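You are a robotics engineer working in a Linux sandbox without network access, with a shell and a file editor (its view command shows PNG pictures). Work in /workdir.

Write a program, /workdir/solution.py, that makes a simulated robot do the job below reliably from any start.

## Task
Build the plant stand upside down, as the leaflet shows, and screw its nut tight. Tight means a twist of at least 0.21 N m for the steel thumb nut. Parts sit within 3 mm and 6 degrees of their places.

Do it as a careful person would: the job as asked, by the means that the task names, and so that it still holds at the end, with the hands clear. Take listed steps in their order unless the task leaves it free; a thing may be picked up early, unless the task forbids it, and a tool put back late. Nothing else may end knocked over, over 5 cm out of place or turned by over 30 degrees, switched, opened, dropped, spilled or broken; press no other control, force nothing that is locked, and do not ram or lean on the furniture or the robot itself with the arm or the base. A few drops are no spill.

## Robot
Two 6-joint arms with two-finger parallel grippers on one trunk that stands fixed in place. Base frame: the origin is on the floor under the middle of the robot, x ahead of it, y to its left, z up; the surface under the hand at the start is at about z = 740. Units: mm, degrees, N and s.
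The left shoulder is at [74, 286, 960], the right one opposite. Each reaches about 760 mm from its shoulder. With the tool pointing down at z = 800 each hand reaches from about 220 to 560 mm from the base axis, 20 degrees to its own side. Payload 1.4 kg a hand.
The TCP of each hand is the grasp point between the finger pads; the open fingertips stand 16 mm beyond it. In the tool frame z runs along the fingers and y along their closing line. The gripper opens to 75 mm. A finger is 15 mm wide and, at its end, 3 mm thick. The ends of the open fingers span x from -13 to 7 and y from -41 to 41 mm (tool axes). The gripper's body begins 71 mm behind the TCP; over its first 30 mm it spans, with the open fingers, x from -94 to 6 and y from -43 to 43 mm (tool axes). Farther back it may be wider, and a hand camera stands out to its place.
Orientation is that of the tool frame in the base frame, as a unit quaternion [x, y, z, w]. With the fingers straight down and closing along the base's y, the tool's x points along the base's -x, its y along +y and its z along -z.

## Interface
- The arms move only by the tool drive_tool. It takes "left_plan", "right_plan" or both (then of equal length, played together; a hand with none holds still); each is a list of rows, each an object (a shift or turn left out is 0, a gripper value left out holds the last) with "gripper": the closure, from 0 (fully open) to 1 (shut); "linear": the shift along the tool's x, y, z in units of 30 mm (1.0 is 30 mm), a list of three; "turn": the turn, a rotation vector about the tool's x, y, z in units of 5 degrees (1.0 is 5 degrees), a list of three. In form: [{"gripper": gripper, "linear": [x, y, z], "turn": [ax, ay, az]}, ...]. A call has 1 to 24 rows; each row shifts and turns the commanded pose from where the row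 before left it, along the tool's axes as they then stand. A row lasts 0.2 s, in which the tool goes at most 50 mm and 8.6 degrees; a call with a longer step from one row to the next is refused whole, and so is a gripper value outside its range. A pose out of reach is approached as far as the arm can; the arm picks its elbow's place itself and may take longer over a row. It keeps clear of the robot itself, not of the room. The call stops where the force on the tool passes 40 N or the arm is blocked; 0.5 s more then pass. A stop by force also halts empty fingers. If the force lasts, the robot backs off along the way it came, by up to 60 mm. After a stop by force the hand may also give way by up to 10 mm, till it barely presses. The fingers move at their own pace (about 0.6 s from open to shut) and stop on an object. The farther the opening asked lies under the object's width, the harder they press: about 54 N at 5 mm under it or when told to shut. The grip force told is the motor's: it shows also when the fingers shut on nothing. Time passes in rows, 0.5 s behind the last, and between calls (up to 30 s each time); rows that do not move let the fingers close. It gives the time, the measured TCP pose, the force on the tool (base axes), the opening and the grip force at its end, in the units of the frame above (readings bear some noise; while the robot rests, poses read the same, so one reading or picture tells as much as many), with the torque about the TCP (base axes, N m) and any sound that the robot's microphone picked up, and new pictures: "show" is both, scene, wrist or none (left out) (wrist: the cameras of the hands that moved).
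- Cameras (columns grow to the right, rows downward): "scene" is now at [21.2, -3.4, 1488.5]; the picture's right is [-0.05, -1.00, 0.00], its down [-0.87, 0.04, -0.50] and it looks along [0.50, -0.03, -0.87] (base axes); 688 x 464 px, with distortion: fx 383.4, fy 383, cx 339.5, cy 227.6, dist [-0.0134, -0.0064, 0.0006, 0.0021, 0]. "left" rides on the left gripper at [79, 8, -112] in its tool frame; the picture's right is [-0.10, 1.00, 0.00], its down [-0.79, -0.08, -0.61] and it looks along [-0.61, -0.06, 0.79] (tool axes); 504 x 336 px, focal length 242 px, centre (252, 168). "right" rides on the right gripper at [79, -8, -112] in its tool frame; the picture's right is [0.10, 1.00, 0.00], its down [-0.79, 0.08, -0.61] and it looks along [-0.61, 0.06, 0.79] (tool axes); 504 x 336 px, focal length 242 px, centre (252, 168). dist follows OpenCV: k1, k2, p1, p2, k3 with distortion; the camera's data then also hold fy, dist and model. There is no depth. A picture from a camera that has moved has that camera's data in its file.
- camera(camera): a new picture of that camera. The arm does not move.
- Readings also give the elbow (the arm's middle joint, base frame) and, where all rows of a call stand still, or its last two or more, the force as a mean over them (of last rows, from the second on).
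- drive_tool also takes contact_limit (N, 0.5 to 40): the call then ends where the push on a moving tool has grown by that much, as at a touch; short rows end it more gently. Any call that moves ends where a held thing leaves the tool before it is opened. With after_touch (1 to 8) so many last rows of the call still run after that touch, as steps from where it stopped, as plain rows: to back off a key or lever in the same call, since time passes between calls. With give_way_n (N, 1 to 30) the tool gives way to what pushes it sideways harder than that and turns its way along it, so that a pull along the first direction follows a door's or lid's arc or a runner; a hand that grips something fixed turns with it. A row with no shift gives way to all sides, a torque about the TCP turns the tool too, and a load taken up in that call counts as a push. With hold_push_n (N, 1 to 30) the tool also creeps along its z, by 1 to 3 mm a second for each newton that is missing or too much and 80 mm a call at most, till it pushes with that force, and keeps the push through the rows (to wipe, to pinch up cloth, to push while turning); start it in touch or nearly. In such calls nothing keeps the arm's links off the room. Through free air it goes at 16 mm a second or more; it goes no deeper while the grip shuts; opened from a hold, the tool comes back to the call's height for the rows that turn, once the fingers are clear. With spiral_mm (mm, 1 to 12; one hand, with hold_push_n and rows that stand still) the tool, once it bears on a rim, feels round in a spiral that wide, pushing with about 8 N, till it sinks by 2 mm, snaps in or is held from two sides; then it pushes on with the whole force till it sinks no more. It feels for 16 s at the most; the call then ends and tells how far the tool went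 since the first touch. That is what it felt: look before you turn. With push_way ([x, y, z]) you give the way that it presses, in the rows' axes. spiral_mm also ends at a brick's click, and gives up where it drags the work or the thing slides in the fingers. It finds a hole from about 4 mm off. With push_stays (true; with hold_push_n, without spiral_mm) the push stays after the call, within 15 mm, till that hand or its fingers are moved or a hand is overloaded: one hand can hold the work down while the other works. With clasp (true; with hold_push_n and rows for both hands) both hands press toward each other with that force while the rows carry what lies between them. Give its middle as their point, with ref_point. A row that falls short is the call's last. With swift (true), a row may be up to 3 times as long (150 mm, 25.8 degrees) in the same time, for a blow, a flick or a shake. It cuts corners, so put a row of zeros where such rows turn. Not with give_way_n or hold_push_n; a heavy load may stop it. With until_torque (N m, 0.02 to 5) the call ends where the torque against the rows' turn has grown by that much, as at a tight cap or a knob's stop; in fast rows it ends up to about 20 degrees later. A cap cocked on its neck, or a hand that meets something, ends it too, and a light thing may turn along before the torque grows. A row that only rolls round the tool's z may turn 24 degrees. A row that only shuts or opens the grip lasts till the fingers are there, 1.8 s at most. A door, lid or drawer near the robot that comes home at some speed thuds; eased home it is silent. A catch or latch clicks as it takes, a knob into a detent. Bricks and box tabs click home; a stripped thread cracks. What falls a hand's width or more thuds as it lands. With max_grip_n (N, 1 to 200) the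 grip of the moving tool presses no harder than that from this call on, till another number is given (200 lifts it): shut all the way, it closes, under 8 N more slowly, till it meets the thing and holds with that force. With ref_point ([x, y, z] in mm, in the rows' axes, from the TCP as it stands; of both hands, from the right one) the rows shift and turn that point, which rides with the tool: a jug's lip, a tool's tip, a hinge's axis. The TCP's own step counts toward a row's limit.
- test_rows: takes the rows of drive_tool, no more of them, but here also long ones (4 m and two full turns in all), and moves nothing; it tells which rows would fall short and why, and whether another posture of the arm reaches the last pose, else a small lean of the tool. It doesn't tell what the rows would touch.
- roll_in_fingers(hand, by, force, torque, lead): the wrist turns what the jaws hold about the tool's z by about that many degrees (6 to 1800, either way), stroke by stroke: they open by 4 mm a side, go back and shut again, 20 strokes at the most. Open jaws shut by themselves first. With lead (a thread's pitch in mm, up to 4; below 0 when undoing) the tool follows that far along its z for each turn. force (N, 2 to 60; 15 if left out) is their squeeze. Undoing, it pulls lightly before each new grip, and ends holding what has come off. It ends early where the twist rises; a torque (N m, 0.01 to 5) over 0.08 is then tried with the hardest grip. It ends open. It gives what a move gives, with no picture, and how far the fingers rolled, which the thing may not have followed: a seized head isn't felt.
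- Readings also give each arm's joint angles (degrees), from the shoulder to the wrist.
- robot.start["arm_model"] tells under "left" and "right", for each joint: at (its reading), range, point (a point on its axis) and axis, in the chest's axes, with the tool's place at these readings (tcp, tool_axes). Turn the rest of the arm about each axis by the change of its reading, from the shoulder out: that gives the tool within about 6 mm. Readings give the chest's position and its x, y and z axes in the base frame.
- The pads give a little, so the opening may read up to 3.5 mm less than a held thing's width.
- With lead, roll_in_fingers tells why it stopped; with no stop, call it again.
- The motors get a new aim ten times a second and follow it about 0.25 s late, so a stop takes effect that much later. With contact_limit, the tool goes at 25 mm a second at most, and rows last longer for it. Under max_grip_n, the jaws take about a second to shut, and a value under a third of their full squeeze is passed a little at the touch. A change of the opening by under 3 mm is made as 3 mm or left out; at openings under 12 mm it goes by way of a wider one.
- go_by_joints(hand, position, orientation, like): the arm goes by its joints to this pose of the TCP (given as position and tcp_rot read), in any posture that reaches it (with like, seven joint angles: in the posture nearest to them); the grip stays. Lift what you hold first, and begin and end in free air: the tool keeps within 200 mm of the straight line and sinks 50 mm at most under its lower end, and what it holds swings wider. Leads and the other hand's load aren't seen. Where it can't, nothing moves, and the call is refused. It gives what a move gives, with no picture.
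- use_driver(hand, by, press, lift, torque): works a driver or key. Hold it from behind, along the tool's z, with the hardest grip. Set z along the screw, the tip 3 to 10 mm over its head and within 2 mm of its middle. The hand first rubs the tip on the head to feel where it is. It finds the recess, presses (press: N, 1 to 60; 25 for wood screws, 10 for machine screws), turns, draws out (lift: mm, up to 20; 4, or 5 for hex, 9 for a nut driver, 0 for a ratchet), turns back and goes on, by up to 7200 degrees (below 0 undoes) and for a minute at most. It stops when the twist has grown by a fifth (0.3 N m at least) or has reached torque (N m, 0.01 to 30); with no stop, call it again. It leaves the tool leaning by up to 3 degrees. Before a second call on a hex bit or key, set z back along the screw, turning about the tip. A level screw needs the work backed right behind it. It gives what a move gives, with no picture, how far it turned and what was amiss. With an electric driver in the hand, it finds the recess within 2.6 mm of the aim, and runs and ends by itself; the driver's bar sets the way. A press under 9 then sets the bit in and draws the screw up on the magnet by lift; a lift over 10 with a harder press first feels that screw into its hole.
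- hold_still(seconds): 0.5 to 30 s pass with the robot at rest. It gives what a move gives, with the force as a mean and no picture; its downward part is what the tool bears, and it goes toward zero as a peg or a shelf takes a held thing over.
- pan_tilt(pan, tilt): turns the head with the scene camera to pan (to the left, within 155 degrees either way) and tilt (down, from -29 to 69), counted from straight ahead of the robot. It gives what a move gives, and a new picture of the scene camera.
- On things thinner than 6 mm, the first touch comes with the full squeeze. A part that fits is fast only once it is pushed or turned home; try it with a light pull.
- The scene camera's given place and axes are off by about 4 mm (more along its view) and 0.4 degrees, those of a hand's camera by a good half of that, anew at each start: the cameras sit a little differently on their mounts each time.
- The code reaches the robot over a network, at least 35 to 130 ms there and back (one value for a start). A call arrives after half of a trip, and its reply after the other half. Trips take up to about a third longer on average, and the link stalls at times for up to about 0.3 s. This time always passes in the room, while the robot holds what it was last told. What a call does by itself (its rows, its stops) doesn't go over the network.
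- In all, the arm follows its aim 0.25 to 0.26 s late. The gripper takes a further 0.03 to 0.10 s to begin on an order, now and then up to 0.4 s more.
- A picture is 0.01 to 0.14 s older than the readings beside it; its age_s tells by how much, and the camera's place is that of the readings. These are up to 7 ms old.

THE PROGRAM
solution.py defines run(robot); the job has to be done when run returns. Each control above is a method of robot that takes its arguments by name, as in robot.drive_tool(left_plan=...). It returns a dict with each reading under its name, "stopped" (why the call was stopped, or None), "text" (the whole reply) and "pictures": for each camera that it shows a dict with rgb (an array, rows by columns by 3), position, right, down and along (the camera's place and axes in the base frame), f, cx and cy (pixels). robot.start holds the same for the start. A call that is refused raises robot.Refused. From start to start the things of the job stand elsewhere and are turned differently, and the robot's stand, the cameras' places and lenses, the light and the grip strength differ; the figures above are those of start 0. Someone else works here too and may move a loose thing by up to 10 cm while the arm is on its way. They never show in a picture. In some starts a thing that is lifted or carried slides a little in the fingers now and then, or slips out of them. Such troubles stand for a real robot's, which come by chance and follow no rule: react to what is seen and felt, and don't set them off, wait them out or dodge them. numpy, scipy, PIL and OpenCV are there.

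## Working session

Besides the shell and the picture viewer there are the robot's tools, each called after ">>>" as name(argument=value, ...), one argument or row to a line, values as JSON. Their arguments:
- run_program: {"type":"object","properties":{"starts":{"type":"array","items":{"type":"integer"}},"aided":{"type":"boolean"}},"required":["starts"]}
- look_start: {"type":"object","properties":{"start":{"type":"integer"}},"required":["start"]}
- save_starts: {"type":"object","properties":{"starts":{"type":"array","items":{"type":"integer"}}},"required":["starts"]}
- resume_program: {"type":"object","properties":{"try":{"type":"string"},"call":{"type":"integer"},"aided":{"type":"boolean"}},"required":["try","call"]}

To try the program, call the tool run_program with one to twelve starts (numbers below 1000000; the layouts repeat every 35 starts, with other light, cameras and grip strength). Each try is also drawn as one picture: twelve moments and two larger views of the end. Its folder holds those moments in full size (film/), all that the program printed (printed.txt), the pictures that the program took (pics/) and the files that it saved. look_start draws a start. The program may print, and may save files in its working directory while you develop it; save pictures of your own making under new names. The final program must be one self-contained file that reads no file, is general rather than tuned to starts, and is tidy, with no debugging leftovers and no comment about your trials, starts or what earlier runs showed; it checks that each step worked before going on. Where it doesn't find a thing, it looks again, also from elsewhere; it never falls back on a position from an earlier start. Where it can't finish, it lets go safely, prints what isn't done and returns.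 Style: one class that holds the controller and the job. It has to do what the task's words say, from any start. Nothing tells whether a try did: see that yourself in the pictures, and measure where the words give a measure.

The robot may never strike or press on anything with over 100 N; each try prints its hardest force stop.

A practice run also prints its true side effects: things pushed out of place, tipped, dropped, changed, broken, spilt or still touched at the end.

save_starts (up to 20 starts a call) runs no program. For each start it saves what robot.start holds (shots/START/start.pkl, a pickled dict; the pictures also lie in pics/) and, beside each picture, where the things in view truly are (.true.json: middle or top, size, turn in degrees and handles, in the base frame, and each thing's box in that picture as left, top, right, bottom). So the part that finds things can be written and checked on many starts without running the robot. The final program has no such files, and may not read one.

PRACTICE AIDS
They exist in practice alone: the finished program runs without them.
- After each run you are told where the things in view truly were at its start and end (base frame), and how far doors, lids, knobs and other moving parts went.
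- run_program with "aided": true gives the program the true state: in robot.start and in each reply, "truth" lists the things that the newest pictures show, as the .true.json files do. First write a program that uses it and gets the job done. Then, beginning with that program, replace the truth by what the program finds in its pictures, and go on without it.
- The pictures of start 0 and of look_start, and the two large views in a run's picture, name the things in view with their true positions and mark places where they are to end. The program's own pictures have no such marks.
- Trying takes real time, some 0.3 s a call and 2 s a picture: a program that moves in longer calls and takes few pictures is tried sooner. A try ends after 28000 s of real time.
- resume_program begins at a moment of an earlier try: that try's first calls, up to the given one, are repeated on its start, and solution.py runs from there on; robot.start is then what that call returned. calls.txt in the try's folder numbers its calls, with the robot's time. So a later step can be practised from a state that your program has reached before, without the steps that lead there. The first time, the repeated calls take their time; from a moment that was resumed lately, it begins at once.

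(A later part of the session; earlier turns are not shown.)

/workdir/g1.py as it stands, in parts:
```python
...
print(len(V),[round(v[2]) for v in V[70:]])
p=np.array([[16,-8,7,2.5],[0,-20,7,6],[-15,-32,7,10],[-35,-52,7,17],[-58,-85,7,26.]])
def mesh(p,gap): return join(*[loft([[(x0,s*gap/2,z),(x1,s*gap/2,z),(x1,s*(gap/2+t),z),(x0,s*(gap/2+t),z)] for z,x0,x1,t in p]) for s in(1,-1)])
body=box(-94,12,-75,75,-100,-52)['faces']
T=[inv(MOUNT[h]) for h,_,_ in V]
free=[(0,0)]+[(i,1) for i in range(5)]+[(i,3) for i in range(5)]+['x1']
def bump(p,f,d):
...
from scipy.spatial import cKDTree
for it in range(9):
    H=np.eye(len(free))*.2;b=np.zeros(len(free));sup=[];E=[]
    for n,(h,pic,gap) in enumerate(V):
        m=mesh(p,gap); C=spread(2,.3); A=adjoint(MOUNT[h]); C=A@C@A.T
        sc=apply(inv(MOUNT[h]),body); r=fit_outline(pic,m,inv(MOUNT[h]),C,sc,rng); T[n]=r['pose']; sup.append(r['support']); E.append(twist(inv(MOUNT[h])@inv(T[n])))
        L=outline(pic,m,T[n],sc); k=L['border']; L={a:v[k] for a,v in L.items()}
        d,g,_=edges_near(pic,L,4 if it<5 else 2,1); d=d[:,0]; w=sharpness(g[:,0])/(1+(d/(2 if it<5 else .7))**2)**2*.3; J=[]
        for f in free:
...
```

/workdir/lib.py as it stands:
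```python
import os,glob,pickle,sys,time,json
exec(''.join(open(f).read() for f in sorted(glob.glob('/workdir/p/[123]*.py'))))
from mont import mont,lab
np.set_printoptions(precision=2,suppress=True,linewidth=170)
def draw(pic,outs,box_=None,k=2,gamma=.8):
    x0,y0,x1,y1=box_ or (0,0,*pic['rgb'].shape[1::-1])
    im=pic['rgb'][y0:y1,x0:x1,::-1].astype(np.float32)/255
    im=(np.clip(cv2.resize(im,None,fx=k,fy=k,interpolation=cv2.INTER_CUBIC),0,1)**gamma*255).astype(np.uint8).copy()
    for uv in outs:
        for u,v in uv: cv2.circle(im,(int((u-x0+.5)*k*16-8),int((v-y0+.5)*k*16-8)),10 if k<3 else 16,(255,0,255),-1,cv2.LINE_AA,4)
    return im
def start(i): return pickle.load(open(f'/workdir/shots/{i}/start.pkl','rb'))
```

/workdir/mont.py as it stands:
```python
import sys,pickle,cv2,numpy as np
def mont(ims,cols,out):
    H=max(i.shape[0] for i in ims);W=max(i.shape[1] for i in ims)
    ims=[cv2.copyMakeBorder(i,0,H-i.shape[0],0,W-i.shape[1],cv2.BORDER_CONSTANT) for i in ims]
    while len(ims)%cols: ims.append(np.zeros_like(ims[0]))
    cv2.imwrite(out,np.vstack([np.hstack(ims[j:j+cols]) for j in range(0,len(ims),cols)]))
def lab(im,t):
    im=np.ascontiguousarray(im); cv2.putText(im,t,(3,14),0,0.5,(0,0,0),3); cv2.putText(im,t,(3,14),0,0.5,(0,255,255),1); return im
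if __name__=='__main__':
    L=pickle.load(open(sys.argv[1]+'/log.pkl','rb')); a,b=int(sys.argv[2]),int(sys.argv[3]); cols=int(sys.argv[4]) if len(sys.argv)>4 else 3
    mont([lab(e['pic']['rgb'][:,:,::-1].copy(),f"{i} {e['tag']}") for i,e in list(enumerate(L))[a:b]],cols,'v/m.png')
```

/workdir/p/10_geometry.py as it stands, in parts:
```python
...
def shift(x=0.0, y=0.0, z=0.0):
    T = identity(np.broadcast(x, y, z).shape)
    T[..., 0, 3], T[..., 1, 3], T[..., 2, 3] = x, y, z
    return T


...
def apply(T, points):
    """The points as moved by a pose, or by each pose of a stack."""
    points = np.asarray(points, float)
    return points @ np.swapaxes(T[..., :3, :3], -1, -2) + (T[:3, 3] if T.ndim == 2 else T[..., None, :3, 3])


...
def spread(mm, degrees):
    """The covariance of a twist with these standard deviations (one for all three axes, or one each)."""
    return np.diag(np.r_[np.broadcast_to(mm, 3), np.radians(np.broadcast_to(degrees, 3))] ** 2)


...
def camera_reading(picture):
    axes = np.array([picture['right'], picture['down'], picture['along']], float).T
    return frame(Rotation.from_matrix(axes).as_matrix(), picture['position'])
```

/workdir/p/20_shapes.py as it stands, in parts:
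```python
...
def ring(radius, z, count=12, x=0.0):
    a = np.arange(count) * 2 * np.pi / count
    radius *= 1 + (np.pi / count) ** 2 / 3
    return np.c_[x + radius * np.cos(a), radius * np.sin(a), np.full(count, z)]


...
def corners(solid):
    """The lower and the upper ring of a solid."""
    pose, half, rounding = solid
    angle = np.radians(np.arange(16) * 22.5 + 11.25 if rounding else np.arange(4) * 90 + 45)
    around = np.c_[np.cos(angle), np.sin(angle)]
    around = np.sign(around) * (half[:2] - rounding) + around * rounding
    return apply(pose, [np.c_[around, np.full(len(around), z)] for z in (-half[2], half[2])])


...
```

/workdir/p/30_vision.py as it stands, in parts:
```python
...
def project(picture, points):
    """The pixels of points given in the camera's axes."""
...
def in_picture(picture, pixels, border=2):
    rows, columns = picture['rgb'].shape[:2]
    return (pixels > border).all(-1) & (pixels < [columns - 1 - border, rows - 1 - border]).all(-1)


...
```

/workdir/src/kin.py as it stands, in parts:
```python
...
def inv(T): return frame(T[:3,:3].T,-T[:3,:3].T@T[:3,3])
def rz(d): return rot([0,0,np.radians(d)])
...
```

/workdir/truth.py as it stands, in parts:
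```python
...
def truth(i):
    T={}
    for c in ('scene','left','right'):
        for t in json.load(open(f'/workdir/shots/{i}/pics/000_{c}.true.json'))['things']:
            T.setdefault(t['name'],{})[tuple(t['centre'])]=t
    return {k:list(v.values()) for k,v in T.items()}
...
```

View /workdir/v/m.png

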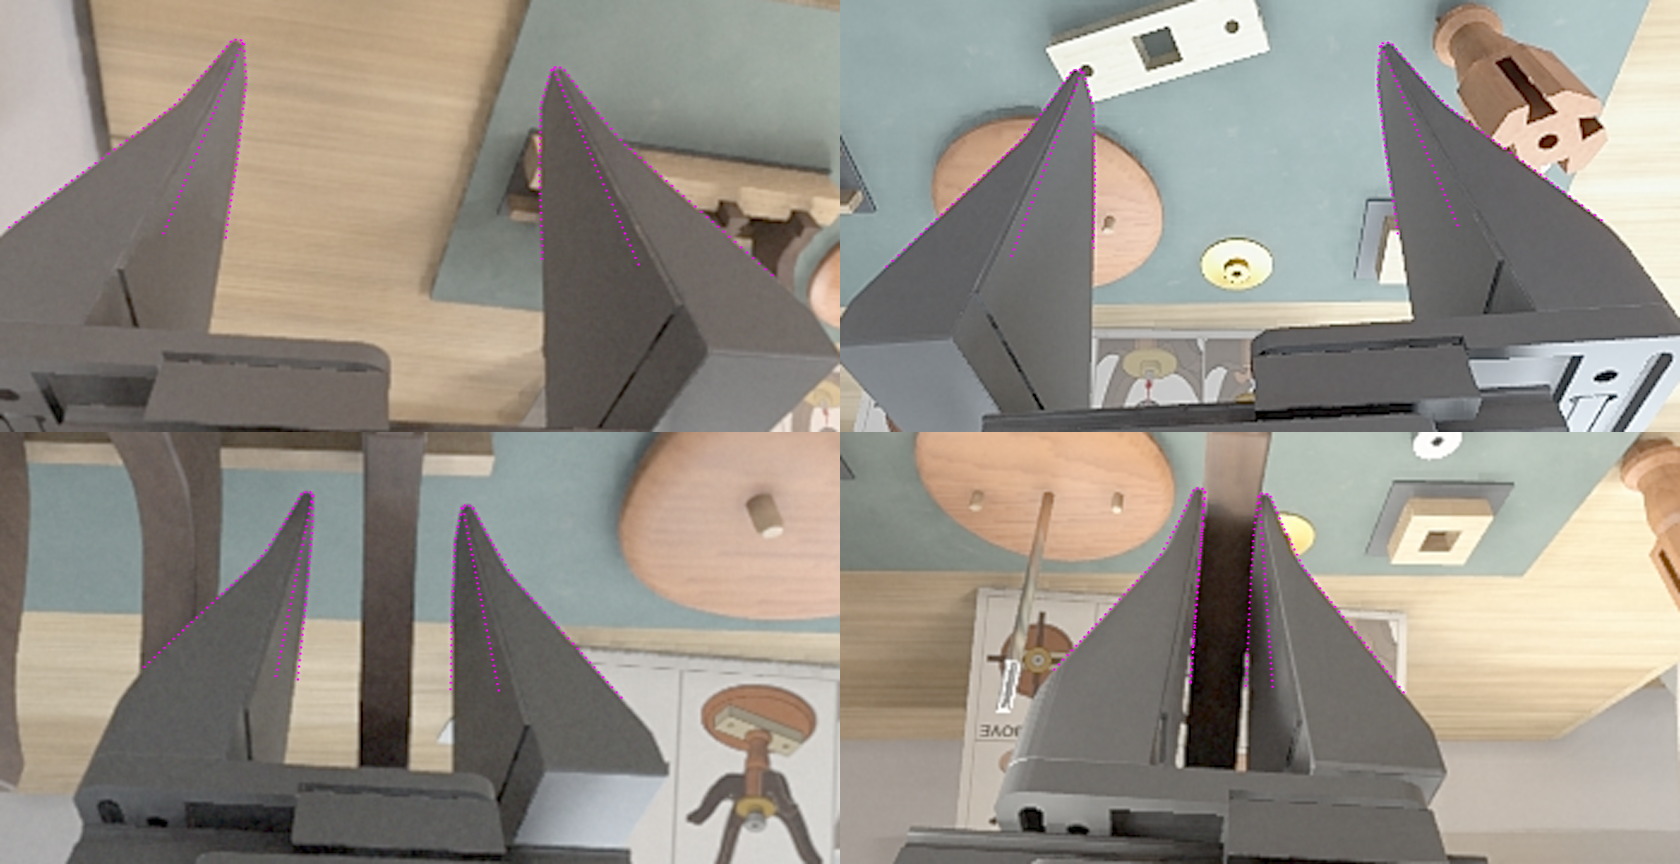

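```bash
cd /workdir; export OMP_NUM_THREADS=1 OPENBLAS_NUM_THREADS=1
python - <<'E'
s=open('g1.py').read()
s=s.replace("p=np.array([[16,-8,7,2.5],[0,-20,7,6],[-15,-32,7,10],[-35,-52,7,17],[-58,-85,7,26.]])","p=np.array([[14.5,-5,6.3,2.5,0],[0,-17.7,6.3,5,.7],[-15,-27,6.3,8.2,1.5],[-35,-48,6.3,16.8,2.7],[-58,-85,6.3,26.,4]])")
s=s.replace("[(x0,s*gap/2,z),(x1,s*gap/2,z),","[(x0,s*(gap/2+e),z),(x1,s*(gap/2+e),z),").replace("for z,x0,x1,t in p","for z,x0,x1,t,e in p")
s=s.replace("+['x1']","+['x1']+[(i,4) for i in range(1,5)]").replace("k=L['border'];","k=L['weight']>0;").replace("4 if it<5 else 2","2").replace("(2 if it<5 else .7)",".8").replace("spread(2,.3)","spread((1.4,1.4,2.9),.23)").replace("range(9)","range(7)").replace("box(-94,12,-75,75,-100,-52)","box(-94,8,-75,75,-100,-57)")
open('g1.py','w').write(s)
E
time python g1.py
```

```text
83 [38, 38, 13, 0, 0, 38, 38, 13, 13, 13, 13, 13, 13]
0.62 [-0.1   0.79 -3.   -0.04  0.08  0.  ] [1.52 1.4  3.16 0.17 0.21 0.21]
0.7 [-0.06  0.52 -2.4   0.08  0.05 -0.01] [1.48 1.34 2.97 0.12 0.17 0.17]
0.71 [-0.05  0.42 -2.2   0.01  0.05 -0.01] [1.48 1.31 2.94 0.11 0.17 0.16]
0.72 [-0.05  0.38 -2.04 -0.    0.05 -0.01] [1.45 1.3  2.93 0.11 0.17 0.16]
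0.72 [-0.01  0.33 -1.97 -0.01  0.04 -0.01] [1.44 1.3  2.92 0.11 0.15 0.15]
0.72 [-0.01  0.3  -1.88 -0.01  0.04 -0.01] [1.44 1.3  2.91 0.11 0.15 0.15]
0.72 [-0.03  0.3  -1.84 -0.    0.05 -0.01] [1.45 1.31 2.93 0.11 0.16 0.15]
[[ 12.87  -4.35   7.2    2.34   0.  ]
 [  0.   -15.39   7.2    4.64  -0.16]
 [-15.   -28.95   7.2    7.53   0.73]
 [-35.   -46.99   7.2   16.07   1.98]
 [-58.   -85.     7.2   25.53   3.4 ]]
real	0m27.303s
user	0m26.776s
sys	0m0.188s
```

View /workdir/v/m.png

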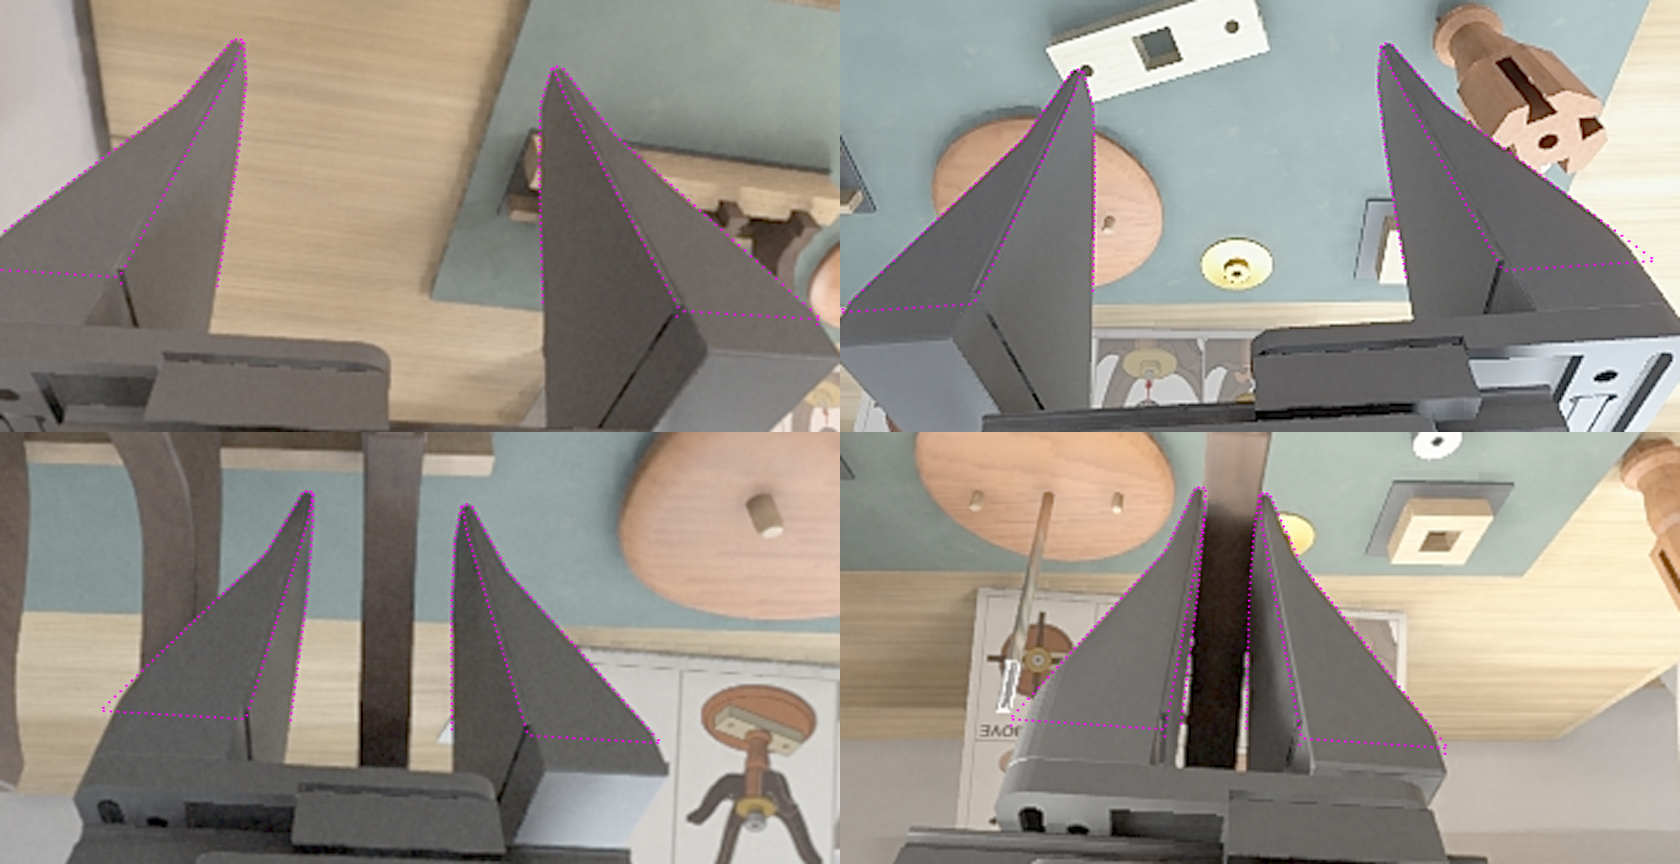

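```bash
cd /workdir; export OMP_NUM_THREADS=1 OPENBLAS_NUM_THREADS=1
python - <<'E'
s=open('g1.py').read()
s=s.replace("p=np.array([[14.5,-5,6.3,2.5,0],[0,-17.7,6.3,5,.7],[-15,-27,6.3,8.2,1.5],[-35,-48,6.3,16.8,2.7],[-58,-85,6.3,26.,4]])","p=np.array([[14.5,-5.3,6.3,2.4,0],[1.6,-16.3,6.3,4.64,-.16],[-13.4,-29.8,6.3,7.5,.73],[-33.4,-47.9,6.3,16.1,2.],[-56.4,-86,6.3,25.5,3.4]])")
s=s.replace("range(1,5)]","range(5)]").replace("range(7)","range(4)").replace("-100,-57","-100,-54")
s+="\nprint(E[70:])"
open('g1.py','w').write(s)
E
python g1.py
cat > g2.py <<'E'
from lib import *
from truth import truth
NAMES={'round stand top':'top','maple cleat':'cleat','turned pillar':'pillar','brass leg plate':'plate','steel thumb nut':'nut','leg holder':'rack','pillar holder':'socket','plant stand board':'board'}
def true_world(i):
    T=truth(i%35); W={}
    for n,k in NAMES.items():
        for t in T.get(n,[])[:1]:
            c=t['centre']; yaw=t['yaw']+(90 if k in('rack','socket','board') else 0); h=t['size'][2]
            W[k]=shift(*c)@rz(yaw)@shift(z=h/2 if k=='board' else -h/2); W[k+'_tilt']=t['tilt']
    if 'board' not in W:
        a,b=W['rack'][:3,3],W['socket'][:3,3]; yaw=np.degrees(np.arctan2(*(b-a)[1::-1])-np.arctan2(544,81)); W['board']=shift(*a)@rz(yaw)@inv(HOLDERS['rack'])
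    return W
if __name__=='__main__':
  rng=np.random.default_rng(0); D={}
  for i in range(35):
    W=true_world(i); pic=start(i)['pictures']['scene']; C=inv(camera_reading(pic)); img=np.log(pic['rgb'].astype(float)+8)
    def col(P):
        uv=project(pic,apply(C,P)); uv=np.round(uv[in_picture(pic,uv)]).astype(int); return img[uv[:,1],uv[:,0]]
    B=col(apply(W['board'],rng.uniform([-150,-390,0],[150,390,0],(3000,3)))); B=B[np.argsort(B[:,0]-B[:,1])[:1200]]; b=np.median(B,0)
    ft=lambda c:np.r_[c[0]-c[1],c[2]-c[1],c[1]]
    s=f'{i:2d} board {ft(b)} '
    for k,P in dict(top=rng.uniform([-50,-50,16],[50,50,16],(99,3)),cleat=rng.uniform([20,-12,18],[35,12,18],(30,3)),plate=ring(19,3,20),nut=ring(8,17)).items():
        if k in W:
            c=col(apply(W[k],P))
            if len(c): s+=f'{k} {ft(np.median(c,0)-b)} '
    s+=f"table {ft(np.median(col(apply(W['board'],rng.uniform([-150,410,-12],[150,460,-12],(99,3)))),0)-b)}"
    if i%2==0: print(s)
E
python g2.py 2>/dev/null
```

```text
83 [38, 38, 13, 0, 0, 38, 38, 13, 13, 13, 13, 13, 13]
0.75 [-0.05  0.05 -0.    0.01  0.05 -0.01] [1.45 1.3  2.9  0.11 0.17 0.16]
0.74 [-0.05  0.05 -0.17 -0.    0.05 -0.01] [1.45 1.3  2.88 0.11 0.16 0.15]
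0.75 [-0.05  0.06 -0.25 -0.01  0.05 -0.01] [1.45 1.29 2.88 0.12 0.17 0.15]
0.75 [-0.05  0.06 -0.31 -0.01  0.05 -0.01] [1.45 1.28 2.88 0.12 0.16 0.15]
[[ 13.4   -4.01   6.65   2.38  -0.32]
 [  1.6  -15.73   6.65   4.5   -0.18]
 [-13.4  -28.98   6.65   7.28   0.62]
 [-33.4  -46.92   6.65  15.75   1.88]
 [-56.4  -86.     6.65  25.27   3.32]]
[[ 0.75 -0.21 -3.42 -0.04  0.01  0.27]
 [ 0.64  0.01 -3.81 -0.02  0.05  0.19]
 [ 1.03 -0.2  -1.11 -0.   -0.14  0.15]
 [ 0.53 -1.2  -2.09  0.05  0.06  0.1 ]
 [ 0.32 -0.71 -4.58  0.13  0.15  0.08]
 [ 0.    1.22  0.09 -0.06 -0.01 -0.11]
 [ 0.18  0.82  1.53  0.   -0.07 -0.08]
 [ 0.47  1.14  2.84 -0.01 -0.25 -0.09]
 [ 0.46  1.27  1.79 -0.06 -0.23 -0.05]
 [ 0.84  1.04  2.17 -0.04 -0.4   0.14]
 [ 0.54  1.29  1.35 -0.07 -0.28 -0.04]
 [ 0.69  1.22  1.49 -0.04 -0.35 -0.  ]
 [ 0.38  1.29  1.2  -0.04 -0.27 -0.25]]
 0 board [-0.18 -0.01  4.93] top [ 0.52 -0.29  0.05] cleat [ 0.18 -0.06  0.61] plate [ 0.18  0.04 -0.94] nut [0.1  0.03 0.27] table [ 0.19 -0.14  0.63]
 2 board [-0.22 -0.03  4.93] top [ 0.46 -0.23  0.21] cleat [ 0.19 -0.03  0.64] plate [ 0.2  -0.21  0.64] nut [0.16 0.01 0.48] table [ 0.15  0.02 -0.63]
 4 board [-0.14 -0.04  4.78] top [ 0.48 -0.26  0.12] cleat [ 0.16 -0.06  0.72] plate [ 0.22  0.01 -0.75] nut [ 0.21 -0.08  0.64] table [ 0.25 -0.19  0.63]
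 6 board [-0.16 -0.01  4.91] top [ 0.49 -0.28 -0.06] cleat [ 0.19 -0.08  0.62] plate [ 0.23 -0.62  0.59] nut [0.12 0.04 0.4 ] table [ 0.28 -0.21  0.49]
 8 board [-0.16 -0.02  4.62] top [ 0.54 -0.31 -0.08] cleat [ 0.18 -0.1   0.64] plate [ 0.1   0.05 -0.36] nut [ 0.08 -0.02  0.29] table [ 0.3  -0.23  0.5 ]
10 board [-0.18 -0.01  4.93] top [ 0.49 -0.26  0.14] cleat [ 0.18 -0.04  0.64] plate [ 0.16 -0.19  0.37] nut [0.18 0.01 0.64] table [ 0.19 -0.16  0.63]
12 board [-0.1  -0.06  4.41] top [ 0.52 -0.3   0.  ] cleat [ 0.17 -0.1   0.86] plate [ 0.1   0.05 -0.41] nut [ 0.2  -0.05  0.14] table [ 0.26 -0.2   0.71]
14 board [-0.16 -0.01  4.74] top [ 0.52 -0.29  0.08] cleat [ 0.19 -0.07  0.67] plate [ 0.3  -0.73  0.48] nut [0.13 0.04 0.51] table [ 0.31 -0.21  0.4 ]
16 board [-0.15 -0.08  4.83] top [ 0.52 -0.28  0.01] cleat [ 0.18 -0.05  0.63] plate [ 0.32 -0.82  0.28] nut [ 0.14 -0.01  0.15] table [ 0.28 -0.19  0.48]
18 board [-0.16 -0.07  4.93] top [ 0.47 -0.25 -0.11] cleat [ 0.17 -0.04  0.59] plate [ 0.21 -0.55  0.55] nut [0.12 0.07 0.35] table [ 0.29 -0.23  0.38]
20 board [-0.13 -0.02  4.84] top [ 0.52 -0.26 -0.04] cleat [ 0.19 -0.1   0.54] plate [ 0.15  0.07 -0.29] nut [0.12 0.02 0.69] table [ 0.28 -0.21  0.5 ]
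22 board [-0.21 -0.01  4.99] top [ 0.49 -0.22  0.13] cleat [ 0.2  -0.06  0.58] plate [ 0.15  0.03 -0.72] nut [ 0.24 -0.14 -0.1 ] table [ 0.23 -0.15  0.55]
24 board [-0.14 -0.04  4.74] top [ 0.53 -0.3  -0.21] cleat [ 0.18 -0.1   0.64] plate [ 0.39 -0.95 -0.09] nut [ 0.18  0.05 -0.31] table [ 0.31 -0.23  0.54]
26 board [-0.15 -0.05  4.88] top [ 0.46 -0.23  0.07] cleat [ 0.15 -0.    0.69] plate [ 0.09  0.07 -0.05] nut [0.06 0.05 0.31] table [ 0.23 -0.21  0.61]
28 board [-0.14 -0.05  4.6 ] top [ 0.51 -0.26 -0.01] cleat [ 0.19 -0.1   0.72] plate [ 0.3  -0.8   0.73] nut [0.14 0.05 0.21] table [ 0.28 -0.22  0.6 ]
30 board [-0.18 -0.    4.74] top [ 0.5  -0.22  0.08] cleat [ 0.21 -0.11  0.54] plate [ 0.2   0.   -1.14] nut [0.12 0.03 0.18] table [ 0.28 -0.21  0.63]
32 board [-0.2   0.01  4.85] top [ 0.52 -0.26 -0.14] cleat [ 0.19 -0.1   0.47] plate [ 0.26 -0.7   0.61] nut [ 0.12  0.08 -0.37] table [ 0.12  0.06 -0.3 ]
34 board [-0.13 -0.09  4.74] top [ 0.51 -0.27  0.1 ] cleat [ 0.13  0.04 -0.68] plate [ 0.28 -0.79  0.56] nut [ 0.18  0.02 -0.79] table [ 0.31 -0.23  0.52]
```

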